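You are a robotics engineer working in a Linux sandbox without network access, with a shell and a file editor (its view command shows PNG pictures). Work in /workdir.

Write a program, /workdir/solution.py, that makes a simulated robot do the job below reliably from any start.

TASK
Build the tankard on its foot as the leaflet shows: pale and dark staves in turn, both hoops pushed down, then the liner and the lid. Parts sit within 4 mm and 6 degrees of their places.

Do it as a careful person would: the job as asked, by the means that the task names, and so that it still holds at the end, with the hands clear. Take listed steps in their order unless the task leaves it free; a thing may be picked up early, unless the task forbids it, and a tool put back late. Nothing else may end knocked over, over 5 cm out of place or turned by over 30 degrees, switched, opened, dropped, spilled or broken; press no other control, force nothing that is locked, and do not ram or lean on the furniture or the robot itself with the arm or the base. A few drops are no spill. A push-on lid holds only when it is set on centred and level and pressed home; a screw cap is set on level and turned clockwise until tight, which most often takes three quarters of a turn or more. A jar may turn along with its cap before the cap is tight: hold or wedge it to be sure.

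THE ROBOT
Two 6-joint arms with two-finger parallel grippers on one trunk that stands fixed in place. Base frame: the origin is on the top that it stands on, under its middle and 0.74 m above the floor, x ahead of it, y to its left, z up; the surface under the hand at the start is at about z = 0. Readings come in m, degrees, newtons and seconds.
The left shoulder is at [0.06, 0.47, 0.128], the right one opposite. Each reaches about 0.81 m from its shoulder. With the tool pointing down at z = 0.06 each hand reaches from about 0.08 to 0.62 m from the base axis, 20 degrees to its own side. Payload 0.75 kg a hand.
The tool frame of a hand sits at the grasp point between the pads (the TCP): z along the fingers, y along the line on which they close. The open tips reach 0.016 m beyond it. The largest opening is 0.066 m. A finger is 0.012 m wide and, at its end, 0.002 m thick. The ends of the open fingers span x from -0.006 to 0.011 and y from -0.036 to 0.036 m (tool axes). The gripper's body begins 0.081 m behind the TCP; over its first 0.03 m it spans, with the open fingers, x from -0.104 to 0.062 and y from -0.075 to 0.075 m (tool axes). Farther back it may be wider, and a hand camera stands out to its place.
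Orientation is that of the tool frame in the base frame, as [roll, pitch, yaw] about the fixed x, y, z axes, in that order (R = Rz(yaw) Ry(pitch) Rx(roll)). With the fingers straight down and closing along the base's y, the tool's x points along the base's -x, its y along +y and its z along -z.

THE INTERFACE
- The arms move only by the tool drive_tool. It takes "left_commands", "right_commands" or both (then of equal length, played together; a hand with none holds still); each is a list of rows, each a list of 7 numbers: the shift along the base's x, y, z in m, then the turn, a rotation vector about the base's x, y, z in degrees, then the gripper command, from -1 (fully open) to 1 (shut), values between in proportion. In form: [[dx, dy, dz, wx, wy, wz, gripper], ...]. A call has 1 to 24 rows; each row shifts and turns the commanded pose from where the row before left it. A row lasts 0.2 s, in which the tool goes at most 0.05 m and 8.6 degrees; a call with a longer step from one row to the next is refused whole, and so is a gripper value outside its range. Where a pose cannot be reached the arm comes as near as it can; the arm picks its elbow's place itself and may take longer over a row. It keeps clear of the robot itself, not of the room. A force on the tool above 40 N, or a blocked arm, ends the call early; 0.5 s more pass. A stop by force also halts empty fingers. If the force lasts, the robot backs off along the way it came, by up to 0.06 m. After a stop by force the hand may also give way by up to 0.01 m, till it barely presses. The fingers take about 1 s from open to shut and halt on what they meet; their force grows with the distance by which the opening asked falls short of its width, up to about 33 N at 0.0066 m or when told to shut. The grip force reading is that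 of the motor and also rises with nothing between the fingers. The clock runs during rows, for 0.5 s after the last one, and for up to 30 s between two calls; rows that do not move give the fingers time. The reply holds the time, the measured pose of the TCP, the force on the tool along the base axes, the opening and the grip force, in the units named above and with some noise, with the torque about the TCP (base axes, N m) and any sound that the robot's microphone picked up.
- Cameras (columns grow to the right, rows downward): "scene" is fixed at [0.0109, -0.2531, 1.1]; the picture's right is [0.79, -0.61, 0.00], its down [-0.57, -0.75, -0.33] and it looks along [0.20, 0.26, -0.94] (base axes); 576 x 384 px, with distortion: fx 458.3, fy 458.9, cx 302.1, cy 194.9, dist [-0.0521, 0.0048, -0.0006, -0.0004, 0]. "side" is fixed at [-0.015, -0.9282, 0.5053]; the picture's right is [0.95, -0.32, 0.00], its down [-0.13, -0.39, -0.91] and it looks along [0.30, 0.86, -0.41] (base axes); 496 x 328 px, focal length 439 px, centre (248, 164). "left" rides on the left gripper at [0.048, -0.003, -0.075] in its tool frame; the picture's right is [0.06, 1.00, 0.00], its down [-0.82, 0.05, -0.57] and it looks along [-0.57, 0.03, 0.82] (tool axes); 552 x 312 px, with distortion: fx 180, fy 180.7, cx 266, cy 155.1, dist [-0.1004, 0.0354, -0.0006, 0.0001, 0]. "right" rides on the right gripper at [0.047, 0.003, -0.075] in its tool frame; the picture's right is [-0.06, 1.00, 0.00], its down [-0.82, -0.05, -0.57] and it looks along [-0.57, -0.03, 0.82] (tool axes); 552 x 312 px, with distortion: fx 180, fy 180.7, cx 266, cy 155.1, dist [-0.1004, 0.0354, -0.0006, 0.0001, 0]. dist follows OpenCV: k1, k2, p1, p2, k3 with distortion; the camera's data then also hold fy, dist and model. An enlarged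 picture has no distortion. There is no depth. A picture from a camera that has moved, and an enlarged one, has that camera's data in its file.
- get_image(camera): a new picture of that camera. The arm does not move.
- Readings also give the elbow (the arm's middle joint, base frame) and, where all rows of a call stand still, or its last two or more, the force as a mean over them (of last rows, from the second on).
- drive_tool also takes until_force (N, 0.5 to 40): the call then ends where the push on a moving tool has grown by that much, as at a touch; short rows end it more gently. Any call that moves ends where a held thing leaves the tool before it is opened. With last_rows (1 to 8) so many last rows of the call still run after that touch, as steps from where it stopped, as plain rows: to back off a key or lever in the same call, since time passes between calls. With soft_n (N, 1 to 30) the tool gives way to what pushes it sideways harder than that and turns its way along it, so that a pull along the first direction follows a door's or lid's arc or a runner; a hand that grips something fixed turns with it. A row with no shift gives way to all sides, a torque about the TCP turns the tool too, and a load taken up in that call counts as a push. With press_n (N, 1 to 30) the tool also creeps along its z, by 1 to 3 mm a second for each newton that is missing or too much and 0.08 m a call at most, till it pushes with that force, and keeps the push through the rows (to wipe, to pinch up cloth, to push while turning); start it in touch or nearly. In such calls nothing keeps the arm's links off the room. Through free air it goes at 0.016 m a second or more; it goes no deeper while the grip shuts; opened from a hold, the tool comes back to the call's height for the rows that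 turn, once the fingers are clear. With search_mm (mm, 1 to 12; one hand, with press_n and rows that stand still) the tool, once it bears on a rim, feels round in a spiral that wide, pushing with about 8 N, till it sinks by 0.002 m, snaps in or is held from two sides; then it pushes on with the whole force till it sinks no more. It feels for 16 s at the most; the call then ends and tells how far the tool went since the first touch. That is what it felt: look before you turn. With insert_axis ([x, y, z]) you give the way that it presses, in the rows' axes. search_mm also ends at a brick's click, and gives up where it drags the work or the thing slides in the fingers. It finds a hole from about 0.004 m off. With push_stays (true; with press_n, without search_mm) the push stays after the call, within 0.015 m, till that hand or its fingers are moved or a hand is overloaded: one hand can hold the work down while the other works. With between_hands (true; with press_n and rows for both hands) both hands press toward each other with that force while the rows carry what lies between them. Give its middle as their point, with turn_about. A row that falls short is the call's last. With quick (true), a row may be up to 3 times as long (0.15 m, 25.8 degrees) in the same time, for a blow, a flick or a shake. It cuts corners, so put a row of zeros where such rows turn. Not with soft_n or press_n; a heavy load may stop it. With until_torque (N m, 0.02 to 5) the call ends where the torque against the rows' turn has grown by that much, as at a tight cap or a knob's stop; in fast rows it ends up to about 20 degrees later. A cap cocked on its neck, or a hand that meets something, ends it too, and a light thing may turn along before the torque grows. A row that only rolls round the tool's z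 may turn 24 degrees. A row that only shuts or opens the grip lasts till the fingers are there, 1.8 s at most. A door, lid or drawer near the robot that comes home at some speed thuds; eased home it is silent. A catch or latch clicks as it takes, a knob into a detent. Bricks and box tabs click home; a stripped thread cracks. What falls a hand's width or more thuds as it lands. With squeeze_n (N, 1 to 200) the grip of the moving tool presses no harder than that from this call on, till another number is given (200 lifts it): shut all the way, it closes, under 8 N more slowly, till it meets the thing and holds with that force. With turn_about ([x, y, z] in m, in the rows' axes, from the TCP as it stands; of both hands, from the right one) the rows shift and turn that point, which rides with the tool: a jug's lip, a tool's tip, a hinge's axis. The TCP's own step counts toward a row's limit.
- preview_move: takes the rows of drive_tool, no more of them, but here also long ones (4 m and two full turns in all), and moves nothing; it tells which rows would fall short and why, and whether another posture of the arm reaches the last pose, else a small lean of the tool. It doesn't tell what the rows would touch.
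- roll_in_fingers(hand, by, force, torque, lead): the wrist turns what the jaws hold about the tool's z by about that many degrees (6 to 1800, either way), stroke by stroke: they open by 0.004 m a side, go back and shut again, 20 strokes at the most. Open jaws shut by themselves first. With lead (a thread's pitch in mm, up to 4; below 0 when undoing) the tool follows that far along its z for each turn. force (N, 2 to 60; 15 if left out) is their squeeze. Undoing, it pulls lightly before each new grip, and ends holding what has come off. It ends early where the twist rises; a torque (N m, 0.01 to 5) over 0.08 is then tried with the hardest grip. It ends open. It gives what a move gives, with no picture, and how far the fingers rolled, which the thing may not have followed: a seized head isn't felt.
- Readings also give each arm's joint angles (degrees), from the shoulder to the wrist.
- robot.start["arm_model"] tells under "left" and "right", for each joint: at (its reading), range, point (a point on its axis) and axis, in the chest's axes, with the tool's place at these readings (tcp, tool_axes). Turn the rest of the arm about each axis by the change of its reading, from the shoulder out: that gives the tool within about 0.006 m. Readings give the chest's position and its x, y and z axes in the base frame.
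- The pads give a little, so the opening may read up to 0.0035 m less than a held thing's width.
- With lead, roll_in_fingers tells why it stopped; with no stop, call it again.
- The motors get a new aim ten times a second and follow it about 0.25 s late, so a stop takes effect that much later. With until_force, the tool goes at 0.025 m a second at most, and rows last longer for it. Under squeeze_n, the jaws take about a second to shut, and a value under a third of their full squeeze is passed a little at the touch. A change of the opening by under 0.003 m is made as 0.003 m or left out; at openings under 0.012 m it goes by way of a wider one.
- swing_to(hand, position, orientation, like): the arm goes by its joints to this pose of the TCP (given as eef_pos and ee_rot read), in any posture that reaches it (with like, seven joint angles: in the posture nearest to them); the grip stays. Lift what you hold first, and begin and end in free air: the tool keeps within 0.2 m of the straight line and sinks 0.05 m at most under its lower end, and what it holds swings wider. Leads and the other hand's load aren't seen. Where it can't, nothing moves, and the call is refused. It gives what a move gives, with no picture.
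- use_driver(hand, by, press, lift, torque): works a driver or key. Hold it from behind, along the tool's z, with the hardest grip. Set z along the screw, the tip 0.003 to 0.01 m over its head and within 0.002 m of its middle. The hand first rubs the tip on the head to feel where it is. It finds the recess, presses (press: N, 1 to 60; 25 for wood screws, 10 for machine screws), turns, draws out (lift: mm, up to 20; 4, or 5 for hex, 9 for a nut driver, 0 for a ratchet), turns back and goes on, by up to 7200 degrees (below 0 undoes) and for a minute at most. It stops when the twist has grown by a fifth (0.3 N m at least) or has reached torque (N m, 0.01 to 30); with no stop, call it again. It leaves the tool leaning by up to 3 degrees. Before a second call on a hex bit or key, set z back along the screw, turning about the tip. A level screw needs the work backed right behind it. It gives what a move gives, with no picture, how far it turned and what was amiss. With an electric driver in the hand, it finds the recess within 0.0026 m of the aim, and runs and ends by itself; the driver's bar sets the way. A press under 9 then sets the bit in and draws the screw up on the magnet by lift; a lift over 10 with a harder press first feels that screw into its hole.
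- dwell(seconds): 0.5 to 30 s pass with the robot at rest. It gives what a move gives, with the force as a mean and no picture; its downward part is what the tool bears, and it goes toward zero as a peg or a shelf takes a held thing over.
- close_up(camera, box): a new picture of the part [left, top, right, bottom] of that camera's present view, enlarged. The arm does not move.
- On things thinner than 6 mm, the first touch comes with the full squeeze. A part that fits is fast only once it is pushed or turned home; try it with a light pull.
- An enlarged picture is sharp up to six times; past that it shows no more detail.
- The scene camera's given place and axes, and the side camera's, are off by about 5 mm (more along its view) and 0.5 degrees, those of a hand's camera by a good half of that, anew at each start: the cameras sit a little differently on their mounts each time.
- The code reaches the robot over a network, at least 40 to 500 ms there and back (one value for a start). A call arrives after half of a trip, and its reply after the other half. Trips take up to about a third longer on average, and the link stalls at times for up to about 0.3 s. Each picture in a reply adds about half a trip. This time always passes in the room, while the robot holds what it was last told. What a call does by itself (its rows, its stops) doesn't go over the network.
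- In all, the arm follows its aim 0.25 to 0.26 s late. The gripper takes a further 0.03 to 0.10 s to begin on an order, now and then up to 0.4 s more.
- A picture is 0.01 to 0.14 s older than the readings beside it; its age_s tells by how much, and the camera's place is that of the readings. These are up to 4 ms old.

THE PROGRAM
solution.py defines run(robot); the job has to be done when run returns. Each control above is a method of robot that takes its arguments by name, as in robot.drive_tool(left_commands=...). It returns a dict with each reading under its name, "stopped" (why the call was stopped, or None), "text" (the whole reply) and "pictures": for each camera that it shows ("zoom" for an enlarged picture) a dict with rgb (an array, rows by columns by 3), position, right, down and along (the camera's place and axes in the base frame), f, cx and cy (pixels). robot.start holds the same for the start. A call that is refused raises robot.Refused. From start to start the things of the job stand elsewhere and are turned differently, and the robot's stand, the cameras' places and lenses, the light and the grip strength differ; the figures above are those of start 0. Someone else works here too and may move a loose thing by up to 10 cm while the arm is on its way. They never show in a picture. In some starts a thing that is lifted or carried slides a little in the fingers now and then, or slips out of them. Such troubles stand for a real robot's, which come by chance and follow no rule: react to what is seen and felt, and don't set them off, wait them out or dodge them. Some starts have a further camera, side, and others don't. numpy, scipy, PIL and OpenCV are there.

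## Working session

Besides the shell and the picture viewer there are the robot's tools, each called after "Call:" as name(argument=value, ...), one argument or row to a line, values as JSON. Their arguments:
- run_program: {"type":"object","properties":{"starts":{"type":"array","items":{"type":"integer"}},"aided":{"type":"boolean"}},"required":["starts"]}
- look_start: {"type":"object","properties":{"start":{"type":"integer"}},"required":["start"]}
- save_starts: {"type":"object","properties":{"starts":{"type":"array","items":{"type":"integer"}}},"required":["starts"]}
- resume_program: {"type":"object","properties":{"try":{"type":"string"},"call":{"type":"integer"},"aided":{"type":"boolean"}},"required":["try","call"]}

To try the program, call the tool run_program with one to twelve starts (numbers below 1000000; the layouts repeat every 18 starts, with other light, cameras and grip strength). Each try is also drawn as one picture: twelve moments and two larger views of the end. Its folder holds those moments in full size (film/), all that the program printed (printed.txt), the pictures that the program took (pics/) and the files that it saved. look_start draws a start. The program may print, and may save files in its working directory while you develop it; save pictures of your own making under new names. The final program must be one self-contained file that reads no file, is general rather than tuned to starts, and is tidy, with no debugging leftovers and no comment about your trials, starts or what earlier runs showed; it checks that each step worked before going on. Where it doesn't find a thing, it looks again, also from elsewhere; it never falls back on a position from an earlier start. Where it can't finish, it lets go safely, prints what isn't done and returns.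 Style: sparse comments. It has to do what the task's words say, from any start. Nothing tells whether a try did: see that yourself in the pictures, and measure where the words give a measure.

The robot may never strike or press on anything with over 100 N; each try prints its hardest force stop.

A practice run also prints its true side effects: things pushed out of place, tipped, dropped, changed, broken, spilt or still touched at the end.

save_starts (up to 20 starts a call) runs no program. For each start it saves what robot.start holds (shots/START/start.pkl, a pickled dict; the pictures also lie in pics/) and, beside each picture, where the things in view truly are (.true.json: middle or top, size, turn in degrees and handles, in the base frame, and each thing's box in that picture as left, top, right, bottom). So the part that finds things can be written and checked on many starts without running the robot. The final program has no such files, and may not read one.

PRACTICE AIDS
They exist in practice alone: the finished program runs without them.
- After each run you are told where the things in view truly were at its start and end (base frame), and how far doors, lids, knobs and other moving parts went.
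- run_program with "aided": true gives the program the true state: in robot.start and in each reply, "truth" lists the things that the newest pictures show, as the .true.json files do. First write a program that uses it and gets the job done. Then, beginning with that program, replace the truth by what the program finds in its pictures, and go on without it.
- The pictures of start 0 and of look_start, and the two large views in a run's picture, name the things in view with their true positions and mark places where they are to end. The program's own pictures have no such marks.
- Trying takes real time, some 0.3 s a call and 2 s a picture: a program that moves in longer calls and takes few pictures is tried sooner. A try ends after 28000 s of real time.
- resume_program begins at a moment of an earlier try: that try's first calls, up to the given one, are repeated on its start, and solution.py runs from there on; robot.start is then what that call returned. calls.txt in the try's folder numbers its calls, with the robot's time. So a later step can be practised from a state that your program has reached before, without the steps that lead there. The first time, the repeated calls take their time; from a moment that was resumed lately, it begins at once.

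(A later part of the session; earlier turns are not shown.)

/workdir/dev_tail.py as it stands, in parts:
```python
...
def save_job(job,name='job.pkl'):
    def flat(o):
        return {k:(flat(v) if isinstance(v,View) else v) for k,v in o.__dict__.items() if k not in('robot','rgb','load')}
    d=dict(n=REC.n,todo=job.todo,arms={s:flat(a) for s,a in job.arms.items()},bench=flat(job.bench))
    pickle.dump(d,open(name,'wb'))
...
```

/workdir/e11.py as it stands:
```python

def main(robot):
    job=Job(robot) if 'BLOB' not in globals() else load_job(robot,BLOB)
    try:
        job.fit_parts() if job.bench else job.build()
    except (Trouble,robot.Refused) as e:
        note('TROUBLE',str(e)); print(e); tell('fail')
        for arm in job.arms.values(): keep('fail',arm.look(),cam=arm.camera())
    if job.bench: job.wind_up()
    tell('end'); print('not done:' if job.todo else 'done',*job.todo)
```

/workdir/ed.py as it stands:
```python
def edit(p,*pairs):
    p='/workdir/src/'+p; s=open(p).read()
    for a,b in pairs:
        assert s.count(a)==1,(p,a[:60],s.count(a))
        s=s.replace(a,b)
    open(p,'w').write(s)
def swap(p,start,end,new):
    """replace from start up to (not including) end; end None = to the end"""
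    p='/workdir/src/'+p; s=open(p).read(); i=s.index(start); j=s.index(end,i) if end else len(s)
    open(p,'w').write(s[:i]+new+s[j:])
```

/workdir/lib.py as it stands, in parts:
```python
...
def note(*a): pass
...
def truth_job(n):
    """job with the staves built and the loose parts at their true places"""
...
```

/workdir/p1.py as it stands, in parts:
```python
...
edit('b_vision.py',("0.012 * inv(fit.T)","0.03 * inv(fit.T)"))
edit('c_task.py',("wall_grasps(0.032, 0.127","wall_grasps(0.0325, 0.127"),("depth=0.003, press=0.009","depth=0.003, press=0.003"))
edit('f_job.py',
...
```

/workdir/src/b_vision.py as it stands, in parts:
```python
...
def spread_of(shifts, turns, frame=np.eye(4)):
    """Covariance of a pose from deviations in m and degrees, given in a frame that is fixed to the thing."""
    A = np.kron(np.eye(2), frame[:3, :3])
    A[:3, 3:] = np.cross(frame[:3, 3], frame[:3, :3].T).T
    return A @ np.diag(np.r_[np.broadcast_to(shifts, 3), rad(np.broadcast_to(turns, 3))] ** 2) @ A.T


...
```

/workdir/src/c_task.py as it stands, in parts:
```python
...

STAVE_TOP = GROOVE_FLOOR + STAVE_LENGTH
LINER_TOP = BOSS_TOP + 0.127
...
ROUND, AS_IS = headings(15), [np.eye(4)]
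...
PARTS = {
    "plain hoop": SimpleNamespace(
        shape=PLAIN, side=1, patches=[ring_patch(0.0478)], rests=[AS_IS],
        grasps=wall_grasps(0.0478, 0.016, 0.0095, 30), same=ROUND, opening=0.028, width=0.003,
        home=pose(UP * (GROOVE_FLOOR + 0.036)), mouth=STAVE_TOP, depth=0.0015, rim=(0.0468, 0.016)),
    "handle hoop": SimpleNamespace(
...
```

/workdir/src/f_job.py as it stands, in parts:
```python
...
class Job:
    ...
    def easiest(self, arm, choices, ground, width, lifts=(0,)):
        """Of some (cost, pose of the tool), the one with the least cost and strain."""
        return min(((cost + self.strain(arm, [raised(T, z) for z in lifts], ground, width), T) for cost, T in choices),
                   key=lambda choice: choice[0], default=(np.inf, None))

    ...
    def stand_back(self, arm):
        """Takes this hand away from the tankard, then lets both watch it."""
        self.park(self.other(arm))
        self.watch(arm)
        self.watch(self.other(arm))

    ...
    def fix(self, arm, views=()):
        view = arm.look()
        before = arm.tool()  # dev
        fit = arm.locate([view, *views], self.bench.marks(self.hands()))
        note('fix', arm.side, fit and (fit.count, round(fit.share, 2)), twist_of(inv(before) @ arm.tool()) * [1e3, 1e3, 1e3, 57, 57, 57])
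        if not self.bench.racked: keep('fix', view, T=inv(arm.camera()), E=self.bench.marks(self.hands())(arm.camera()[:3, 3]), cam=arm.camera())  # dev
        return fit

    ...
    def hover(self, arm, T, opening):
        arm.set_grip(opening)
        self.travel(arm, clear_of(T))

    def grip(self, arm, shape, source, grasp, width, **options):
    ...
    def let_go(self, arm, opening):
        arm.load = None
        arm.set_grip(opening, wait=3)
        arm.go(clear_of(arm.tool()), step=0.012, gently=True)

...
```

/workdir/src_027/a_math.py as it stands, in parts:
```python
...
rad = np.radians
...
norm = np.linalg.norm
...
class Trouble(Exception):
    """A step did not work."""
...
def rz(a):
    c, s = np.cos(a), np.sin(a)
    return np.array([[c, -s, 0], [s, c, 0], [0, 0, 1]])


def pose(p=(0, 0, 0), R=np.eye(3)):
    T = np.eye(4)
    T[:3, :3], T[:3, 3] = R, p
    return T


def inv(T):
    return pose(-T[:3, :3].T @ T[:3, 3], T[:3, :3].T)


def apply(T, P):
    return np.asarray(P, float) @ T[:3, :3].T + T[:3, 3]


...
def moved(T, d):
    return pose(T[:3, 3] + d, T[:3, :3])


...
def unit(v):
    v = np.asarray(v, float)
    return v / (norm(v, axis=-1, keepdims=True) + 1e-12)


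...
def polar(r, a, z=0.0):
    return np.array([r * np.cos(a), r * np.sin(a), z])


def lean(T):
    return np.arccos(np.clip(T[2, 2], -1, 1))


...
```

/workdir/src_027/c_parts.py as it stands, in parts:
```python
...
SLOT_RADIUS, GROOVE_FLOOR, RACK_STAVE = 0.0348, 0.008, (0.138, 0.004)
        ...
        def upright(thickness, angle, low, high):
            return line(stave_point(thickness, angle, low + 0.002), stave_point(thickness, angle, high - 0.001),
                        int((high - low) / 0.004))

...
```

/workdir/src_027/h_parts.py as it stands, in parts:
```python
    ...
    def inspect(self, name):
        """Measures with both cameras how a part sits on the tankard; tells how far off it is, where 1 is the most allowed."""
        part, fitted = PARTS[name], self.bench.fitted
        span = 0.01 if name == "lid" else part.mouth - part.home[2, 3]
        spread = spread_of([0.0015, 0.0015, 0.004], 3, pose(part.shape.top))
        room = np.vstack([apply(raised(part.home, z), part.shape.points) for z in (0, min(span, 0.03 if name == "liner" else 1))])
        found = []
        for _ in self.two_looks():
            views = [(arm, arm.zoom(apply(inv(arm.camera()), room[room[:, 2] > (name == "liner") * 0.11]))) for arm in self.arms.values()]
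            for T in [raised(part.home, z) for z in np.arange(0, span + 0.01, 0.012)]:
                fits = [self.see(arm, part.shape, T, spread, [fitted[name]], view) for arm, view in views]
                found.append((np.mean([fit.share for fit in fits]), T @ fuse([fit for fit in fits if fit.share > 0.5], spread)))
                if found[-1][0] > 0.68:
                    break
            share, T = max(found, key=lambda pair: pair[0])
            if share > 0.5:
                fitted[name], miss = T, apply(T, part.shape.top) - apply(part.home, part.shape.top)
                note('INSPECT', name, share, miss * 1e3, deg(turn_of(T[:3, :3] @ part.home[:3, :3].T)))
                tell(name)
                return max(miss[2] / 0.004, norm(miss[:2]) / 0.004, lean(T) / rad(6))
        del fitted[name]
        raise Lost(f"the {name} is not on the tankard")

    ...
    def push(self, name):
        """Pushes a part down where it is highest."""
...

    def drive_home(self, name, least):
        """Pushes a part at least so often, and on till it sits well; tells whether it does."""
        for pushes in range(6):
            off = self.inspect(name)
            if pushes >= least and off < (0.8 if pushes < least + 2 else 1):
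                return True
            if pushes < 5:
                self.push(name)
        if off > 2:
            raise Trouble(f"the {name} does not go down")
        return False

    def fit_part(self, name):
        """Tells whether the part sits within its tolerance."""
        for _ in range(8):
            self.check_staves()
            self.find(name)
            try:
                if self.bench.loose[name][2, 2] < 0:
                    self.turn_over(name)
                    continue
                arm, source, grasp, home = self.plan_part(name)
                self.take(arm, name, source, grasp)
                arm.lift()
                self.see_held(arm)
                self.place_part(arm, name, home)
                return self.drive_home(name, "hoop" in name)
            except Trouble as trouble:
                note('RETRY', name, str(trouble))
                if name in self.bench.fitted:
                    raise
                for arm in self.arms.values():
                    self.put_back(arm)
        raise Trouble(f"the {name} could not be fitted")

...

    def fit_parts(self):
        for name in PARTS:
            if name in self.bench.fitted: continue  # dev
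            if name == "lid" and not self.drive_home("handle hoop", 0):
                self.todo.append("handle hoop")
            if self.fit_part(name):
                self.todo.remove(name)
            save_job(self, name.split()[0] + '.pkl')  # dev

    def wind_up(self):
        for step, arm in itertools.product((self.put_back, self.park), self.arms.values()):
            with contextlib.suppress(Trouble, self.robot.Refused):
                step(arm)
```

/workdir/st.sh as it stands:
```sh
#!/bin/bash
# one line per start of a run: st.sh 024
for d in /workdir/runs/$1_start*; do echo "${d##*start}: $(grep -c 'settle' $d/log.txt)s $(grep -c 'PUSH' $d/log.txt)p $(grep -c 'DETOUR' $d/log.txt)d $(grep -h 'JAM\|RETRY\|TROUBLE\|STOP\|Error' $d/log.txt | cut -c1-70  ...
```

```bash
cd /workdir && cat > p2.py <<'E'
from ed import *
edit('h_parts.py',
 ('''"""Measures with both cameras how a part sits on the tankard; tells how far off it is, where 1 is the most allowed."""''',
  '''"""Measures with both cameras how a part sits on the tankard: by how much its top misses, and how it leans."""'''),
 ("spread_of([0.0015, 0.0015, 0.004], 3, pose(part.shape.top))","spread_of([0.003, 0.003, 0.004], 3, pose(part.shape.top))"),
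 ("return max(miss[2] / 0.004, norm(miss[:2]) / 0.004, lean(T) / rad(6))","return miss, lean(T)"),
 ('''                return self.drive_home(name, "hoop" in name)
''','''                self.drive_home(name, "hoop" in name)
                return
'''),
 ('''        """Tells whether the part sits within its tolerance."""
''',''))
swap('h_parts.py',"    def drive_home(","    def fit_part(",'''    def drive_home(self, name, least):
        """Pushes a part at least so often, and on till it is down and level."""
        for pushes in range(6):
            miss, tilt = self.inspect(name)
            if pushes >= least and max(miss[2] / MOST_OFF, tilt / MOST_TILT) < 0.85 + 0.2 * (pushes - least):
                return
            if pushes < 5:
                self.push(name)
        raise Trouble(f"the {name} does not go down")

    def straighten(self):
        """The staves lean easily. Fingers that close on the lid's knob over the foot's middle draw them upright."""
        part, bench = PARTS["lid"], self.bench
        for _ in range(4):
            miss = (apply(bench.fitted["lid"], part.shape.top) - apply(part.home, part.shape.top)) * [1, 1, 0]
            if norm(miss) < 0.0017:
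                return
            ground = bench.ground(0.008, [*bench.standing.values(), *bench.fitted.values()])
            goal = moved(part.home, -0.25 * miss) @ pose(R=rz(np.arctan2(miss[1], miss[0]) + np.pi / 2))
            grasps = [(cost + 60 * abs(S[1, 0]), goal @ S @ grasp) for cost, grasp in part.grasps for S in ROUND]
            cost, T, arm = min(((*self.easiest(arm, grasps, ground, part.opening, (0.036, 0)), arm) for arm in self.arms.values()),
                               key=lambda plan: plan[0])
            if cost == np.inf:
                raise Trouble("the lid is out of reach")
            note('STRAIGHTEN', arm.side, cost, miss * 1e3, T[:3, 1])
            self.hover(arm, T, part.opening)
            self.fix(arm)
            with contextlib.suppress(Lost):
                self.grip(arm, part.shape, goal, inv(goal) @ T, part.width)
                self.let_go(arm, part.opening)
            self.stand_back(arm)
            self.drive_home("lid", 0)

''')
swap('h_parts.py',"    def fit_parts(","    def wind_up(",'''    def fit_parts(self):
        for name in PARTS:
            if name in self.bench.fitted: continue  # dev
            if name == "lid":
                self.drive_home("handle hoop", 0)
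            self.fit_part(name)
            self.todo.remove(name)
            save_job(self, name.split()[0] + '.pkl')  # dev
        self.straighten()
        for name in ("handle hoop", "lid"):
            miss, tilt = self.inspect(name)
            if norm(miss) > MOST_OFF or tilt > MOST_TILT:
                self.todo.append(name)

''')
edit('c_task.py',("STAVE_TOP = GROOVE_FLOOR","MOST_OFF, MOST_TILT = 0.004, rad(6)\nSTAVE_TOP = GROOVE_FLOOR"))
E
python3 p2.py && cat > t32.py <<'E'
from lib import *
import lib
class Stop(Exception): pass
def hv(self,arm,T,o): raise Stop
Job.hover=hv
lib.note=lambda *a: print(a[1][0],round(a[2]),round(abs(a[4]@unit(a[3])),2),end=' | ')
for n in (1,2,0,13):
    job=truth_job(n); B=job.bench; B.loose={}
    for az in range(0,180,30):
        B.fitted={k:p.home.copy() for k,p in PARTS.items()}; B.fitted['lid']=moved(B.fitted['lid'],polar(.004,rad(az)))
        try: job.straighten()
        except Stop: pass
    print()
E
export OMP_NUM_THREADS=1; python3 t32.py; ./mk.sh e11.py
```

```text
l 22 1.0 | l 20 1.0 | l 22 1.0 | l 33 1.0 | r 27 1.0 | r 23 1.0 | 
r 17 1.0 | r 28 1.0 | l 35 1.0 | r 21 1.0 | r 15 1.0 | r 12 1.0 | 
r 7 1.0 | r 8 1.0 | r 11 1.0 | r 8 1.0 | r 7 1.0 | r 5 1.0 | 
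l 6 1.0 | l 5 1.0 | l 7 1.0 | l 14 1.0 | r 14 1.0 | r 10 1.0 | 
```

Call:
run_program(
  starts=[52,53,55,56,57,59,60,63,65,66,67,69],
  aided=true,
)

```text
start 52: the program ran to its end; ended at 951 s after 642 calls; force stops 0; side effects: none; picture: runs/028_start52/film.png
truly, at the start (base frame, m): pale stave middle [0.163, 0.105, 0.067], turned -180.0 degrees; pale stave middle [0.208, 0.105, 0.067], turned -180.0 degrees; pale stave middle [0.253, 0.105, 0.067], turned -180.0 degrees; pale stave middle [0.298, 0.105, 0.067], turned -180.0 degrees; pale stave middle [0.343, 0.105, 0.067], turned -180.0 degrees; pale stave middle [0.388, 0.105, 0.067], turned -180.0 degrees; dark stave middle [0.162, -0.185, 0.067], turned 0.0 degrees; dark stave middle [0.207, -0.185, 0.067], turned 0.0 degrees; dark stave middle [0.252, -0.185, 0.067], turned 0.0 degrees; dark stave middle [0.297, -0.185, 0.067], turned 0.0 degrees; dark stave middle [0.342, -0.185, 0.067], turned 0.0 degrees; dark stave middle [0.387, -0.185, 0.067], turned 0.0 degrees; plain hoop middle [0.068, 0.288, 0.008], turned 36.0 degrees; handle hoop middle [0.018, -0.224, 0.016], turned -80.0 degrees; steel liner middle [0.457, 0.278, 0.064], turned 2.0 degrees; tankard lid middle [0.366, -0.281, 0.022], turned 99.0 degrees
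truly, at the end (base frame, m): pale stave middle [0.249, -0.005, 0.071], turned -150.0 degrees; pale stave middle [0.229, -0.04, 0.071], turned -89.0 degrees; pale stave middle [0.25, -0.076, 0.071], turned -30.0 degrees; pale stave middle [0.291, -0.075, 0.071], turned 31.0 degrees; pale stave middle [0.311, -0.039, 0.071], turned 90.0 degrees; pale stave middle [0.29, -0.004, 0.071], turned 151.0 degrees; dark stave middle [0.234, -0.02, 0.071], turned -120.0 degrees; dark stave middle [0.235, -0.061, 0.071], turned -60.0 degrees; dark stave middle [0.271, -0.081, 0.071], turned 1.0 degrees; dark stave middle [0.305, -0.06, 0.071], turned 60.0 degrees; dark stave middle [0.27, 0.001, 0.071], turned -180.0 degrees; dark stave middle [0.305, -0.019, 0.071], turned 121.0 degrees; plain hoop middle [0.271, -0.039, 0.052], turned 1.0 degrees; handle hoop middle [0.27, -0.06, 0.083], turned -90.0 degrees; steel liner middle [0.27, -0.04, 0.088], turned -20.0 degrees; tankard lid middle [0.271, -0.039, 0.165], turned 129.0 degrees
done

start 53: the program ran to its end; ended at 908 s after 643 calls; force stops 0; side effects: none; picture: runs/028_start53/film.png
truly, at the start (base frame, m): pale stave middle [0.212, 0.105, 0.067], turned -180.0 degrees; pale stave middle [0.257, 0.105, 0.067], turned -180.0 degrees; pale stave middle [0.302, 0.105, 0.067], turned -180.0 degrees; pale stave middle [0.347, 0.105, 0.067], turned -180.0 degrees; pale stave middle [0.392, 0.105, 0.067], turned -180.0 degrees; pale stave middle [0.437, 0.105, 0.067], turned -180.0 degrees; dark stave middle [0.213, -0.184, 0.067], turned 0.0 degrees; dark stave middle [0.258, -0.184, 0.067], turned 0.0 degrees; dark stave middle [0.303, -0.184, 0.067], turned 0.0 degrees; dark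 stave middle [0.348, -0.184, 0.067], turned 0.0 degrees; dark stave middle [0.393, -0.184, 0.067], turned 0.0 degrees; dark stave middle [0.438, -0.184, 0.067], turned 0.0 degrees; plain hoop middle [0.25, 0.231, 0.008], turned -85.0 degrees; handle hoop middle [0.265, -0.302, 0.041], turned -180.0 degrees; steel liner middle [0.427, 0.189, 0.064], turned -174.0 degrees; tankard lid middle [0.438, -0.321, 0.022], turned -121.0 degrees
truly, at the end (base frame, m): pale stave middle [0.299, -0.005, 0.071], turned -149.0 degrees; pale stave middle [0.279, -0.041, 0.071], turned -89.0 degrees; pale stave middle [0.3, -0.076, 0.071], turned -29.0 degrees; pale stave middle [0.342, -0.075, 0.071], turned 32.0 degrees; pale stave middle [0.361, -0.038, 0.071], turned 92.0 degrees; pale stave middle [0.34, -0.004, 0.071], turned 151.0 degrees; dark stave middle [0.284, -0.02, 0.071], turned -119.0 degrees; dark stave middle [0.285, -0.061, 0.071], turned -59.0 degrees; dark stave middle [0.321, -0.081, 0.07], turned 1.0 degrees; dark stave middle [0.357, -0.059, 0.071], turned 61.0 degrees; dark stave middle [0.319, 0.001, 0.071], turned -179.0 degrees; dark stave middle [0.355, -0.018, 0.071], turned 121.0 degrees; plain hoop middle [0.32, -0.039, 0.052], turned -175.0 degrees; handle hoop middle [0.319, -0.059, 0.086], turned -91.0 degrees; steel liner middle [0.32, -0.04, 0.088], turned -177.0 degrees; tankard lid middle [0.321, -0.039, 0.165], turned -86.0 degrees
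done

start 55: the program ran to its end; ended at 1299 s after 705 calls; force stops 0; side effects: none; picture: runs/028_start55/film.png
truly, at the start (base frame, m): pale stave middle [0.262, 0.155, 0.067], turned -180.0 degrees; pale stave middle [0.307, 0.155, 0.067], turned -180.0 degrees; pale stave middle [0.352, 0.155, 0.067], turned -180.0 degrees; pale stave middle [0.397, 0.155, 0.067], turned -180.0 degrees; pale stave middle [0.442, 0.155, 0.067], turned -180.0 degrees; pale stave middle [0.487, 0.155, 0.067], turned -180.0 degrees; dark stave middle [0.263, -0.134, 0.067], turned 0.0 degrees; dark stave middle [0.308, -0.134, 0.067], turned 0.0 degrees; dark stave middle [0.353, -0.134, 0.067], turned 0.0 degrees; dark stave middle [0.398, -0.134, 0.067], turned 0.0 degrees; dark stave middle [0.443, -0.134, 0.067], turned 0.0 degrees; dark stave middle [0.488, -0.134, 0.067], turned 0.0 degrees; plain hoop middle [0.223, 0.038, 0.008], turned -59.0 degrees; handle hoop middle [0.248, -0.372, 0.016], turned 132.0 degrees; steel liner middle [0.41, 0.252, 0.064], turned -153.0 degrees; tankard lid middle [0.452, -0.326, 0.022], turned -80.0 degrees
truly, at the end (base frame, m): pale stave middle [0.35, 0.045, 0.071], turned -150.0 degrees; pale stave middle [0.33, 0.009, 0.071], turned -90.0 degrees; pale stave middle [0.351, -0.026, 0.071], turned -30.0 degrees; pale stave middle [0.391, -0.026, 0.071], turned 30.0 degrees; pale stave middle [0.411, 0.01, 0.071], turned 91.0 degrees; pale stave middle [0.391, 0.045, 0.071], turned 151.0 degrees; dark stave middle [0.335, 0.03, 0.071], turned -121.0 degrees; dark stave middle [0.336, -0.011, 0.071], turned -59.0 degrees; dark stave middle [0.371, -0.031, 0.071], turned 0.0 degrees; dark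 stave middle [0.371, 0.05, 0.071], turned -179.0 degrees; dark stave middle [0.406, -0.011, 0.071], turned 60.0 degrees; dark stave middle [0.406, 0.03, 0.071], turned 120.0 degrees; plain hoop middle [0.371, 0.011, 0.052], turned -111.0 degrees; handle hoop middle [0.371, -0.011, 0.083], turned -89.0 degrees; steel liner middle [0.371, 0.009, 0.088], turned 180.0 degrees; tankard lid middle [0.37, 0.009, 0.165], turned -35.0 degrees
done

start 56: the program ran to its end; ended at 917 s after 653 calls; force stops 0; side effects: none; picture: runs/028_start56/film.png
truly, at the start (base frame, m): pale stave middle [0.262, 0.105, 0.067], turned -180.0 degrees; pale stave middle [0.307, 0.105, 0.067], turned -180.0 degrees; pale stave middle [0.352, 0.105, 0.067], turned -180.0 degrees; pale stave middle [0.397, 0.105, 0.067], turned -180.0 degrees; pale stave middle [0.442, 0.105, 0.067], turned -180.0 degrees; pale stave middle [0.487, 0.105, 0.067], turned -180.0 degrees; dark stave middle [0.263, -0.184, 0.067], turned 0.0 degrees; dark stave middle [0.308, -0.184, 0.067], turned 0.0 degrees; dark stave middle [0.353, -0.184, 0.067], turned 0.0 degrees; dark stave middle [0.398, -0.184, 0.067], turned 0.0 degrees; dark stave middle [0.443, -0.184, 0.067], turned 0.0 degrees; dark stave middle [0.488, -0.184, 0.067], turned 0.0 degrees; plain hoop middle [0.254, 0.264, 0.008], turned -172.0 degrees; handle hoop middle [0.217, -0.345, 0.016], turned -12.0 degrees; steel liner middle [0.39, 0.242, 0.064], turned 67.0 degrees; tankard lid middle [0.472, -0.375, 0.022], turned -37.0 degrees
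truly, at the end (base frame, m): pale stave middle [0.349, -0.005, 0.071], turned -150.0 degrees; pale stave middle [0.329, -0.041, 0.071], turned -90.0 degrees; pale stave middle [0.35, -0.076, 0.071], turned -30.0 degrees; pale stave middle [0.391, -0.076, 0.071], turned 31.0 degrees; pale stave middle [0.41, -0.04, 0.071], turned 90.0 degrees; pale stave middle [0.39, -0.005, 0.071], turned 151.0 degrees; dark stave middle [0.334, -0.021, 0.071], turned -120.0 degrees; dark stave middle [0.335, -0.061, 0.071], turned -60.0 degrees; dark stave middle [0.37, -0.082, 0.071], turned 1.0 degrees; dark stave middle [0.405, -0.061, 0.071], turned 61.0 degrees; dark stave middle [0.37, 0.0, 0.071], turned -179.0 degrees; dark stave middle [0.405, -0.02, 0.071], turned 121.0 degrees; plain hoop middle [0.369, -0.04, 0.052], turned 144.0 degrees; handle hoop middle [0.37, -0.061, 0.083], turned -90.0 degrees; steel liner middle [0.37, -0.041, 0.088], turned 59.0 degrees; tankard lid middle [0.369, -0.041, 0.165], turned 7.0 degrees
done

start 57: the program ran to its end; ended at 1067 s after 697 calls; force stops 0; side effects: none; picture: runs/028_start57/film.png
truly, at the start (base frame, m): pale stave middle [0.262, 0.155, 0.067], turned -180.0 degrees; pale stave middle [0.307, 0.155, 0.067], turned -180.0 degrees; pale stave middle [0.352, 0.155, 0.067], turned -180.0 degrees; pale stave middle [0.397, 0.155, 0.067], turned -180.0 degrees; pale stave middle [0.442, 0.155, 0.067], turned -180.0 degrees; pale stave middle [0.487, 0.155, 0.067], turned -180.0 degrees; dark stave middle [0.263, -0.134, 0.067], turned 0.0 degrees; dark stave middle [0.308, -0.134, 0.067], turned 0.0 degrees; dark stave middle [0.353, -0.134, 0.067], turned 0.0 degrees; dark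 stave middle [0.398, -0.134, 0.067], turned 0.0 degrees; dark stave middle [0.443, -0.134, 0.067], turned 0.0 degrees; dark stave middle [0.488, -0.134, 0.067], turned 0.0 degrees; plain hoop middle [0.154, 0.057, 0.008], turned -82.0 degrees; handle hoop middle [0.136, -0.19, 0.016], turned -96.0 degrees; steel liner middle [0.464, 0.265, 0.064], turned -108.0 degrees; tankard lid middle [0.551, -0.29, 0.022], turned 86.0 degrees
truly, at the end (base frame, m): pale stave middle [0.35, 0.045, 0.071], turned -149.0 degrees; pale stave middle [0.33, 0.009, 0.071], turned -90.0 degrees; pale stave middle [0.351, -0.026, 0.071], turned -30.0 degrees; pale stave middle [0.392, -0.025, 0.071], turned 31.0 degrees; pale stave middle [0.412, 0.01, 0.071], turned 91.0 degrees; pale stave middle [0.391, 0.046, 0.071], turned 152.0 degrees; dark stave middle [0.335, 0.03, 0.071], turned -120.0 degrees; dark stave middle [0.336, -0.012, 0.071], turned -60.0 degrees; dark stave middle [0.372, -0.031, 0.071], turned 0.0 degrees; dark stave middle [0.407, -0.01, 0.071], turned 61.0 degrees; dark stave middle [0.371, 0.051, 0.071], turned -178.0 degrees; dark stave middle [0.406, 0.03, 0.071], turned 121.0 degrees; plain hoop middle [0.371, 0.01, 0.052], turned 162.0 degrees; handle hoop middle [0.37, -0.011, 0.084], turned -91.0 degrees; steel liner middle [0.372, 0.009, 0.088], turned -138.0 degrees; tankard lid middle [0.371, 0.01, 0.165], turned 112.0 degrees
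done

start 59: the program ran to its end; ended at 265 s after 162 calls; force stops 0; side effects: none; picture: runs/028_start59/film.png
truly, at the start (base frame, m): pale stave middle [0.262, 0.155, 0.067], turned -180.0 degrees; pale stave middle [0.307, 0.155, 0.067], turned -180.0 degrees; pale stave middle [0.352, 0.155, 0.067], turned -180.0 degrees; pale stave middle [0.397, 0.155, 0.067], turned -180.0 degrees; pale stave middle [0.442, 0.155, 0.067], turned -180.0 degrees; pale stave middle [0.487, 0.155, 0.067], turned -180.0 degrees; dark stave middle [0.263, -0.134, 0.067], turned 0.0 degrees; dark stave middle [0.308, -0.134, 0.067], turned 0.0 degrees; dark stave middle [0.353, -0.134, 0.067], turned 0.0 degrees; dark stave middle [0.398, -0.134, 0.067], turned 0.0 degrees; dark stave middle [0.443, -0.134, 0.067], turned 0.0 degrees; dark stave middle [0.488, -0.134, 0.067], turned 0.0 degrees; plain hoop middle [0.163, 0.057, 0.008], turned -83.0 degrees; handle hoop middle [0.085, -0.165, 0.016], turned -53.0 degrees; steel liner middle [0.089, 0.19, 0.064], turned -109.0 degrees; tankard lid middle [0.435, -0.274, 0.022], turned -46.0 degrees
truly, at the end (base frame, m): pale stave middle [0.262, 0.155, 0.067], turned -180.0 degrees; pale stave middle [0.307, 0.155, 0.067], turned -180.0 degrees; pale stave middle [0.352, 0.155, 0.067], turned -180.0 degrees; pale stave middle [0.397, 0.155, 0.067], turned -180.0 degrees; pale stave middle [0.442, 0.155, 0.067], turned -180.0 degrees; pale stave middle [0.487, 0.155, 0.067], turned -180.0 degrees; dark stave middle [0.263, -0.134, 0.067], turned 0.0 degrees; dark stave middle [0.308, -0.134, 0.067], turned 0.0 degrees; dark stave middle [0.353, -0.134, 0.067], turned 0.0 degrees; dark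 stave middle [0.398, -0.134, 0.067], turned 1.0 degrees; dark stave middle [0.428, -0.126, 0.067], turned 5.0 degrees; dark stave middle [0.456, -0.188, 0.007], turned 88.0 degrees; plain hoop middle [0.163, 0.057, 0.008], turned -83.0 degrees; handle hoop middle [0.085, -0.165, 0.016], turned -53.0 degrees; steel liner middle [0.089, 0.19, 0.064], turned -109.0 degrees; tankard lid middle [0.435, -0.274, 0.022], turned -46.0 degrees
no stave stands in the slot at 0 degrees
not done: staves plain hoop handle hoop liner lid

start 60: the program ran to its end; ended at 1151 s after 714 calls; force stops 0; side effects: none; picture: runs/028_start60/film.png
truly, at the start (base frame, m): pale stave middle [0.212, 0.155, 0.067], turned -180.0 degrees; pale stave middle [0.257, 0.155, 0.067], turned -180.0 degrees; pale stave middle [0.302, 0.155, 0.067], turned -180.0 degrees; pale stave middle [0.347, 0.155, 0.067], turned -180.0 degrees; pale stave middle [0.392, 0.155, 0.067], turned -180.0 degrees; pale stave middle [0.437, 0.155, 0.067], turned -180.0 degrees; dark stave middle [0.213, -0.134, 0.067], turned 0.0 degrees; dark stave middle [0.258, -0.134, 0.067], turned 0.0 degrees; dark stave middle [0.303, -0.134, 0.067], turned 0.0 degrees; dark stave middle [0.348, -0.134, 0.067], turned 0.0 degrees; dark stave middle [0.393, -0.134, 0.067], turned 0.0 degrees; dark stave middle [0.438, -0.134, 0.067], turned 0.0 degrees; plain hoop middle [0.329, 0.261, 0.008], turned -112.0 degrees; handle hoop middle [0.317, -0.391, 0.016], turned 89.0 degrees; steel liner middle [0.095, 0.22, 0.064], turned -64.0 degrees; tankard lid middle [0.099, -0.138, 0.022], turned -152.0 degrees
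truly, at the end (base frame, m): pale stave middle [0.299, 0.045, 0.071], turned -150.0 degrees; pale stave middle [0.279, 0.009, 0.071], turned -89.0 degrees; pale stave middle [0.3, -0.026, 0.071], turned -29.0 degrees; pale stave middle [0.341, -0.025, 0.071], turned 31.0 degrees; pale stave middle [0.361, 0.01, 0.071], turned 91.0 degrees; pale stave middle [0.34, 0.045, 0.071], turned 151.0 degrees; dark stave middle [0.284, 0.03, 0.071], turned -119.0 degrees; dark stave middle [0.285, -0.011, 0.071], turned -59.0 degrees; dark stave middle [0.32, -0.031, 0.071], turned 1.0 degrees; dark stave middle [0.355, -0.01, 0.071], turned 61.0 degrees; dark stave middle [0.319, 0.05, 0.071], turned -180.0 degrees; dark stave middle [0.355, 0.03, 0.071], turned 121.0 degrees; plain hoop middle [0.319, 0.009, 0.052], turned -164.0 degrees; handle hoop middle [0.32, -0.011, 0.084], turned -90.0 degrees; steel liner middle [0.32, 0.009, 0.088], turned -53.0 degrees; tankard lid middle [0.319, 0.009, 0.165], turned 164.0 degrees
done

start 63: the program ran to its end; ended at 934 s after 698 calls; force stops 0; side effects: none; picture: runs/028_start63/film.png
truly, at the start (base frame, m): pale stave middle [0.263, 0.155, 0.067], turned -180.0 degrees; pale stave middle [0.308, 0.155, 0.067], turned -180.0 degrees; pale stave middle [0.353, 0.155, 0.067], turned -180.0 degrees; pale stave middle [0.398, 0.155, 0.067], turned -180.0 degrees; pale stave middle [0.443, 0.155, 0.067], turned -180.0 degrees; pale stave middle [0.488, 0.155, 0.067], turned -180.0 degrees; dark stave middle [0.262, -0.135, 0.067], turned 0.0 degrees; dark stave middle [0.307, -0.135, 0.067], turned 0.0 degrees; dark stave middle [0.352, -0.135, 0.067], turned 0.0 degrees; dark stave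 middle [0.397, -0.135, 0.067], turned 0.0 degrees; dark stave middle [0.442, -0.135, 0.067], turned 0.0 degrees; dark stave middle [0.487, -0.135, 0.067], turned 0.0 degrees; plain hoop middle [0.208, 0.011, 0.008], turned 24.0 degrees; handle hoop middle [0.117, -0.198, 0.016], turned 122.0 degrees; steel liner middle [0.454, 0.262, 0.064], turned -122.0 degrees; tankard lid middle [0.512, -0.269, 0.022], turned -26.0 degrees
truly, at the end (base frame, m): pale stave middle [0.35, 0.046, 0.071], turned -150.0 degrees; pale stave middle [0.329, 0.009, 0.071], turned -90.0 degrees; pale stave middle [0.35, -0.026, 0.071], turned -30.0 degrees; pale stave middle [0.392, -0.025, 0.071], turned 30.0 degrees; pale stave middle [0.412, 0.011, 0.071], turned 90.0 degrees; pale stave middle [0.391, 0.046, 0.071], turned 150.0 degrees; dark stave middle [0.335, 0.03, 0.071], turned -120.0 degrees; dark stave middle [0.335, -0.011, 0.071], turned -59.0 degrees; dark stave middle [0.371, -0.031, 0.07], turned 0.0 degrees; dark stave middle [0.371, 0.051, 0.071], turned -180.0 degrees; dark stave middle [0.407, -0.01, 0.071], turned 60.0 degrees; dark stave middle [0.406, 0.031, 0.071], turned 120.0 degrees; plain hoop middle [0.371, 0.011, 0.052], turned -19.0 degrees; handle hoop middle [0.37, -0.009, 0.086], turned -90.0 degrees; steel liner middle [0.371, 0.01, 0.088], turned -156.0 degrees; tankard lid middle [0.37, 0.01, 0.165], turned 3.0 degrees
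done

start 65: the program ran to its end; ended at 674 s after 453 calls; force stops 0; side effects: none; picture: runs/028_start65/film.png
truly, at the start (base frame, m): pale stave middle [0.263, 0.155, 0.067], turned -180.0 degrees; pale stave middle [0.308, 0.155, 0.067], turned -180.0 degrees; pale stave middle [0.353, 0.155, 0.067], turned -180.0 degrees; pale stave middle [0.398, 0.155, 0.067], turned -180.0 degrees; pale stave middle [0.443, 0.155, 0.067], turned -180.0 degrees; pale stave middle [0.488, 0.155, 0.067], turned -180.0 degrees; dark stave middle [0.262, -0.135, 0.067], turned 0.0 degrees; dark stave middle [0.307, -0.135, 0.067], turned 0.0 degrees; dark stave middle [0.352, -0.135, 0.067], turned 0.0 degrees; dark stave middle [0.397, -0.135, 0.067], turned 0.0 degrees; dark stave middle [0.442, -0.135, 0.067], turned 0.0 degrees; dark stave middle [0.487, -0.135, 0.067], turned 0.0 degrees; plain hoop middle [0.325, 0.263, 0.008], turned -100.0 degrees; handle hoop middle [0.165, -0.293, 0.016], turned 3.0 degrees; steel liner middle [0.215, 0.082, 0.064], turned -148.0 degrees; tankard lid middle [0.536, -0.316, 0.022], turned -24.0 degrees
truly, at the end (base frame, m): pale stave middle [0.35, 0.046, 0.071], turned -149.0 degrees; pale stave middle [0.328, 0.009, 0.071], turned -89.0 degrees; pale stave middle [0.35, -0.026, 0.071], turned -30.0 degrees; pale stave middle [0.392, -0.025, 0.071], turned 29.0 degrees; pale stave middle [0.412, 0.011, 0.071], turned 90.0 degrees; pale stave middle [0.391, 0.046, 0.071], turned 150.0 degrees; dark stave middle [0.334, 0.031, 0.071], turned -120.0 degrees; dark stave middle [0.334, -0.012, 0.071], turned -60.0 degrees; dark stave middle [0.371, -0.032, 0.071], turned 0.0 degrees; dark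 stave middle [0.407, -0.01, 0.071], turned 59.0 degrees; dark stave middle [0.371, 0.051, 0.071], turned -180.0 degrees; dark stave middle [0.406, 0.031, 0.071], turned 120.0 degrees; plain hoop middle [0.325, 0.263, 0.008], turned -100.0 degrees; handle hoop middle [0.165, -0.293, 0.016], turned 3.0 degrees; steel liner middle [0.215, 0.082, 0.064], turned -148.0 degrees; tankard lid middle [0.536, -0.316, 0.022], turned -24.0 degrees
the plain hoop could not be fitted
not done: plain hoop handle hoop liner lid

start 66: the program ran to its end; ended at 1046 s after 632 calls; force stops 0; side effects: none; picture: runs/028_start66/film.png
truly, at the start (base frame, m): pale stave middle [0.262, 0.155, 0.067], turned -180.0 degrees; pale stave middle [0.307, 0.155, 0.067], turned -180.0 degrees; pale stave middle [0.352, 0.155, 0.067], turned -180.0 degrees; pale stave middle [0.397, 0.155, 0.067], turned -180.0 degrees; pale stave middle [0.442, 0.155, 0.067], turned -180.0 degrees; pale stave middle [0.487, 0.155, 0.067], turned -180.0 degrees; dark stave middle [0.263, -0.134, 0.067], turned 0.0 degrees; dark stave middle [0.308, -0.134, 0.067], turned 0.0 degrees; dark stave middle [0.353, -0.134, 0.067], turned 0.0 degrees; dark stave middle [0.398, -0.134, 0.067], turned 0.0 degrees; dark stave middle [0.443, -0.134, 0.067], turned 0.0 degrees; dark stave middle [0.488, -0.134, 0.067], turned 0.0 degrees; plain hoop middle [0.437, 0.283, 0.008], turned 114.0 degrees; handle hoop middle [0.22, -0.262, 0.016], turned -50.0 degrees; steel liner middle [0.573, 0.294, 0.064], turned -142.0 degrees; tankard lid middle [0.553, -0.303, 0.022], turned -141.0 degrees
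truly, at the end (base frame, m): pale stave middle [0.349, 0.045, 0.071], turned -149.0 degrees; pale stave middle [0.329, 0.009, 0.071], turned -89.0 degrees; pale stave middle [0.35, -0.026, 0.071], turned -29.0 degrees; pale stave middle [0.391, -0.026, 0.071], turned 31.0 degrees; pale stave middle [0.411, 0.01, 0.071], turned 90.0 degrees; pale stave middle [0.39, 0.045, 0.071], turned 151.0 degrees; dark stave middle [0.334, 0.029, 0.071], turned -119.0 degrees; dark stave middle [0.335, -0.011, 0.071], turned -59.0 degrees; dark stave middle [0.37, -0.031, 0.071], turned 1.0 degrees; dark stave middle [0.405, -0.01, 0.071], turned 61.0 degrees; dark stave middle [0.369, 0.05, 0.071], turned -179.0 degrees; dark stave middle [0.405, 0.031, 0.071], turned 121.0 degrees; plain hoop middle [0.369, 0.01, 0.052], turned 35.0 degrees; handle hoop middle [0.37, -0.011, 0.083], turned -91.0 degrees; steel liner middle [0.37, 0.009, 0.088], turned 163.0 degrees; tankard lid middle [0.369, 0.009, 0.165], turned -109.0 degrees
done

start 67: the program ran to its end; ended at 1159 s after 713 calls; force stops 0; side effects: none; picture: runs/028_start67/film.png
truly, at the start (base frame, m): pale stave middle [0.163, 0.155, 0.067], turned -180.0 degrees; pale stave middle [0.208, 0.155, 0.067], turned -180.0 degrees; pale stave middle [0.253, 0.155, 0.067], turned -180.0 degrees; pale stave middle [0.298, 0.155, 0.067], turned -180.0 degrees; pale stave middle [0.343, 0.155, 0.067], turned -180.0 degrees; pale stave middle [0.388, 0.155, 0.067], turned -180.0 degrees; dark stave middle [0.162, -0.135, 0.067], turned 0.0 degrees; dark stave middle [0.207, -0.135, 0.067], turned 0.0 degrees; dark stave middle [0.252, -0.135, 0.067], turned 0.0 degrees; dark stave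 middle [0.297, -0.135, 0.067], turned 0.0 degrees; dark stave middle [0.342, -0.135, 0.067], turned 0.0 degrees; dark stave middle [0.387, -0.135, 0.067], turned 0.0 degrees; plain hoop middle [0.16, 0.298, 0.008], turned -144.0 degrees; handle hoop middle [0.367, -0.352, 0.036], turned -170.0 degrees; steel liner middle [0.335, 0.309, 0.064], turned -59.0 degrees; tankard lid middle [0.389, -0.257, 0.022], turned 164.0 degrees
truly, at the end (base frame, m): pale stave middle [0.249, 0.044, 0.071], turned -149.0 degrees; pale stave middle [0.229, 0.008, 0.071], turned -89.0 degrees; pale stave middle [0.25, -0.027, 0.071], turned -29.0 degrees; pale stave middle [0.291, -0.026, 0.071], turned 31.0 degrees; pale stave middle [0.31, 0.01, 0.071], turned 90.0 degrees; pale stave middle [0.29, 0.045, 0.071], turned 151.0 degrees; dark stave middle [0.234, 0.029, 0.071], turned -120.0 degrees; dark stave middle [0.235, -0.012, 0.071], turned -59.0 degrees; dark stave middle [0.271, -0.032, 0.071], turned 1.0 degrees; dark stave middle [0.305, -0.011, 0.071], turned 61.0 degrees; dark stave middle [0.269, 0.05, 0.071], turned -179.0 degrees; dark stave middle [0.305, 0.03, 0.071], turned 121.0 degrees; plain hoop middle [0.269, 0.009, 0.052], turned -142.0 degrees; handle hoop middle [0.27, -0.012, 0.083], turned -91.0 degrees; steel liner middle [0.129, 0.325, 0.034], turned -40.0 degrees; tankard lid middle [0.389, -0.257, 0.022], turned 164.0 degrees
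the liner was not found
not done: liner lid

start 69: the program ran to its end; ended at 1220 s after 726 calls; force stops 2, the hardest at 40 N; side effects: none; picture: runs/028_start69/film.png
truly, at the start (base frame, m): pale stave middle [0.213, 0.155, 0.067], turned -180.0 degrees; pale stave middle [0.258, 0.155, 0.067], turned -180.0 degrees; pale stave middle [0.303, 0.155, 0.067], turned -180.0 degrees; pale stave middle [0.348, 0.155, 0.067], turned -180.0 degrees; pale stave middle [0.393, 0.155, 0.067], turned -180.0 degrees; pale stave middle [0.438, 0.155, 0.067], turned -180.0 degrees; dark stave middle [0.212, -0.135, 0.067], turned 0.0 degrees; dark stave middle [0.257, -0.135, 0.067], turned 0.0 degrees; dark stave middle [0.302, -0.135, 0.067], turned 0.0 degrees; dark stave middle [0.347, -0.135, 0.067], turned 0.0 degrees; dark stave middle [0.392, -0.135, 0.067], turned 0.0 degrees; dark stave middle [0.437, -0.135, 0.067], turned 0.0 degrees; plain hoop middle [0.496, 0.305, 0.008], turned -117.0 degrees; handle hoop middle [0.147, -0.257, 0.016], turned 134.0 degrees; steel liner middle [0.261, 0.299, 0.064], turned 19.0 degrees; tankard lid middle [0.448, -0.291, 0.022], turned -25.0 degrees
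truly, at the end (base frame, m): pale stave middle [0.3, 0.045, 0.071], turned -150.0 degrees; pale stave middle [0.279, 0.008, 0.071], turned -89.0 degrees; pale stave middle [0.301, -0.027, 0.071], turned -29.0 degrees; pale stave middle [0.342, -0.025, 0.071], turned 31.0 degrees; pale stave middle [0.362, 0.01, 0.071], turned 91.0 degrees; pale stave middle [0.341, 0.045, 0.071], turned 150.0 degrees; dark stave middle [0.285, 0.03, 0.071], turned -120.0 degrees; dark stave middle [0.285, -0.012, 0.071], turned -59.0 degrees; dark stave middle [0.322, -0.032, 0.07], turned 1.0 degrees; dark stave middle [0.32, 0.051, 0.071], turned 179.0 degrees; dark stave middle [0.357, -0.01, 0.071], turned 62.0 degrees; dark stave middle [0.356, 0.031, 0.071], turned 120.0 degrees; plain hoop middle [0.321, 0.009, 0.052], turned -129.0 degrees; handle hoop middle [0.321, -0.01, 0.086], turned -89.0 degrees; steel liner middle [0.32, 0.009, 0.088], turned 23.0 degrees; tankard lid middle [0.321, 0.01, 0.165], turned 3.0 degrees
done
```

```bash
cd /workdir; ./st.sh 028 | cut -c1-420; grep -h 'STRAIGHTEN' runs/028*/log.txt | wc -l
```

```text
52: 96s 2p 0d   end 12 71 tilt 1 | plain [ 1. 1. 52.] 1 | handle [ 0. -20. 83.] 4 -90 | steel [ 0. 0. 88.] 0 | tankard [ 1. 1. 165.] 0
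53: 91s 2p 1d   end 12 71 tilt 0 | plain [ 0. 1. 52.] 1 | handle [ -1. -19. 86.] 3 -91 | steel [ 0. 0. 88.] 0 | tankard [ 1. 1. 165.] 0
55: 86s 2p 0d   end 12 71 tilt 1 | plain [ 1. 1. 52.] 1 | handle [ 1. -21. 83.] 4 -89 | steel [ 1. -1. 88.] 0 | tankard [ 0. -1. 165.] 0
56: 89s 2p 1d   end 12 71 tilt 1 | plain [-1. 0. 52.] 1 | handle [ 0. -21. 83.] 4 -90 | steel [ 0. -1. 88.] 0 | tankard [ -1. -1. 165.] 0
57: 82s 2p 1d   end 12 71 tilt 1 | plain [ 1. 0. 52.] 1 | handle [ 0. -21. 84.] 5 -91 | steel [ 2. -1. 88.] 0 | tankard [ 1. 0. 165.] 0
59: 60s 0p 0d [99] RETRY 0 it does not go in;[120] RETRY 0 the fingers missed it;[129] RETRY 0 the fingers missed it;[144] RETRY 0 the fingers missed it;[157] RETRY 0 the fingers missed it;[157] TROUBLE no stave stands in the slot at 0 degrees;  fail
 end
60: 114s 2p 2d [341] RETRY 120 it does not go in;  end 12 71 tilt 1 | plain [-1. -1. 52.] 1 | handle [ 0. -21. 84.] 3 -90 | steel [ 0. -1. 88.] 0 | tankard [ -1. -1. 165.] 0
63: 98s 2p 1d   end 12 71 tilt 0 | plain [ 1. 1. 52.] 1 | handle [ 0. -19. 86.] 3 -90 | steel [ 1. 0. 88.] 0 | tankard [ 0. 0. 165.] 0
65: 48s 0p 0d [403] RETRY plain hoop the plain hoop cannot be taken as it lies;[411] RETRY plain hoop the plain hoop cannot be taken as it lies;[417] RETRY plain hoop the plain hoop cannot be taken as it lies;[423] RETRY plain hoop the plain hoop cannot be taken as it lies;[429] RETRY plain hoop the plain hoop cannot be taken as it lies;[435] RETRY plain hoop the plain hoop cannot be taken as it lies;[441] RETRY plai
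 end 12 71 tilt 0
66: 63s 2p 0d   end 12 71 tilt 1 | plain [-1. 0. 52.] 1 | handle [ 0. -21. 83.] 4 -91 | steel [ 0. -1. 88.] 0 | tankard [ -1. -1. 165.] 0
67: 71s 2p 1d [320] RETRY plain hoop the plain hoop has been moved;[549] STOP drive_tool stopped in row 9 (left hand): the held thing lef;[549] RETRY liner it slipped out of the fingers;[708] TROUBLE the liner was not found;  fail 12 71 tilt 1 | plain [-1. -1. 52.] 1 | handle [ 0. -22. 83.] 3 -91
 end 12 71 tilt 1 | plain [-1. -1. 52.] 1 | handle [ 0. -22. 83.] 3 -91
69: 103s 2p 2d [375] STOP drive_tool stopped in row 8 (left hand): the force on the t;[375] RETRY plain hoop the left arm was stopped on its way;[414] STOP drive_tool stopped in row 7 (left hand): the force on the t;[414] RETRY plain hoop the left arm was stopped on its way;  end 12 71 tilt 0 | plain [ 1. -1. 52.] 1 | handle [ 1. -20. 86.] 2 -89 | steel [ 0. -1. 88.] 0 | tankard [ 1. 0. 165.] 0
2
```

```bash
cd /workdir && grep -v 'settle' runs/028_start59/log.txt | sed 's/  */ /g' | cut -c1-120 | sed -n '8,44p'
```

```text
[21] fix right (221, 0.37) [-5.59 -0.42 0.16 1.67 -0.4 1.18]
[23] fix right (346, 0.94) [-16.04 -5.63 -5.66 -0.19 2.03 0.72]
[25] fix right (364, 0.76) [-38.16 0.98 8.23 3.21 1.28 -0.3 ]
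[25] least 0.01
[25] PLAN 30 (-1, 5) [('right', 0, 25), ('left', 30, 25)]
[28] fix right None [0. 0. 0. 0. 0. 0.]
[38] width 8.60 [-3.74 1.81 -1.1 ]
[41] see right 98 0.77 [-4.94 8.97 2.07 4. 2.93 3.91]
[42] fix right (480, 0.62) [14.97 9.59 -1.21 -0.11 0.69 1.72]
[51] entry [-0.7 -1.28 0.99] [ 0.06 0.22 -0.24]
[52] entry [ 0.02 -0.17 0.56] [ 0.16 0.19 -0.29]
[54] see right 125 0.80 [ 1.65 -2.2 -0.73 -0.63 -0.25 0.12]
[55] fix right (432, 0.83) [-0.24 3.35 1.07 -0.14 -0. -0.36]
[64] entry [-2.22 -1.64 -3.05] [-0.27 0.46 -0.15]
[65] entry [-1.65 -1.14 -3.11] [-0.21 0.39 -0.17]
[67] see right 126 0.81 [ 2.51 -1.02 -0.35 0.01 -0.64 0.2 ]
[68] fix right (459, 0.86) [-0.21 0.22 -0.01 0.1 -0.07 -0.09]
[73] entry [-1.23 -1.29 -2.69] [ 0.07 0.4 -0.37]
[74] entry [-0.59 -0.25 -2.94] [ 0.18 0.45 -0.36]
[76] see right 125 0.80 [ 1.56 -0.19 -0.6 0.25 -0.3 0.24]
[77] fix right (456, 0.86) [ 0.24 0.43 0.57 -0.06 0.09 -0.06]
[87] see right 137 0.88 [ 0.89 -1.23 -0.54 -0.01 0.33 -0.38]
[88] fix right (458, 0.87) [-0.49 -0.2 -0.25 0.08 -0.07 -0.05]
[97] entry [-0.41 -1.58 -2.62] [ 0. 0.3 -0.14]
[98] entry [-0.51 -1.44 -2.82] [ 0.02 0.31 -0.19]
[99] RETRY 0 it does not go in
[101] see right 101 0.79 [ 0.72 1.55 -0.28 1.18 -0.34 0.37]
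[102] fix right None [0. 0. 0. 0. 0. 0.]
[113] fix right None [0. 0. 0. 0. 0. 0.]
[118] width 0.00 [-1.04 -0.24 -3.86]
[120] RETRY 0 the fingers missed it
[123] fix right None [0. 0. 0. 0. 0. 0.]
[127] width 0.00 [-0.77 0.39 -1.95]
[129] RETRY 0 the fingers missed it
[132] fix right None [0. 0. 0. 0. 0. 0.]
[142] width 0.00 [-1.38 -1.13 0.55]
[144] RETRY 0 the fingers missed it
```

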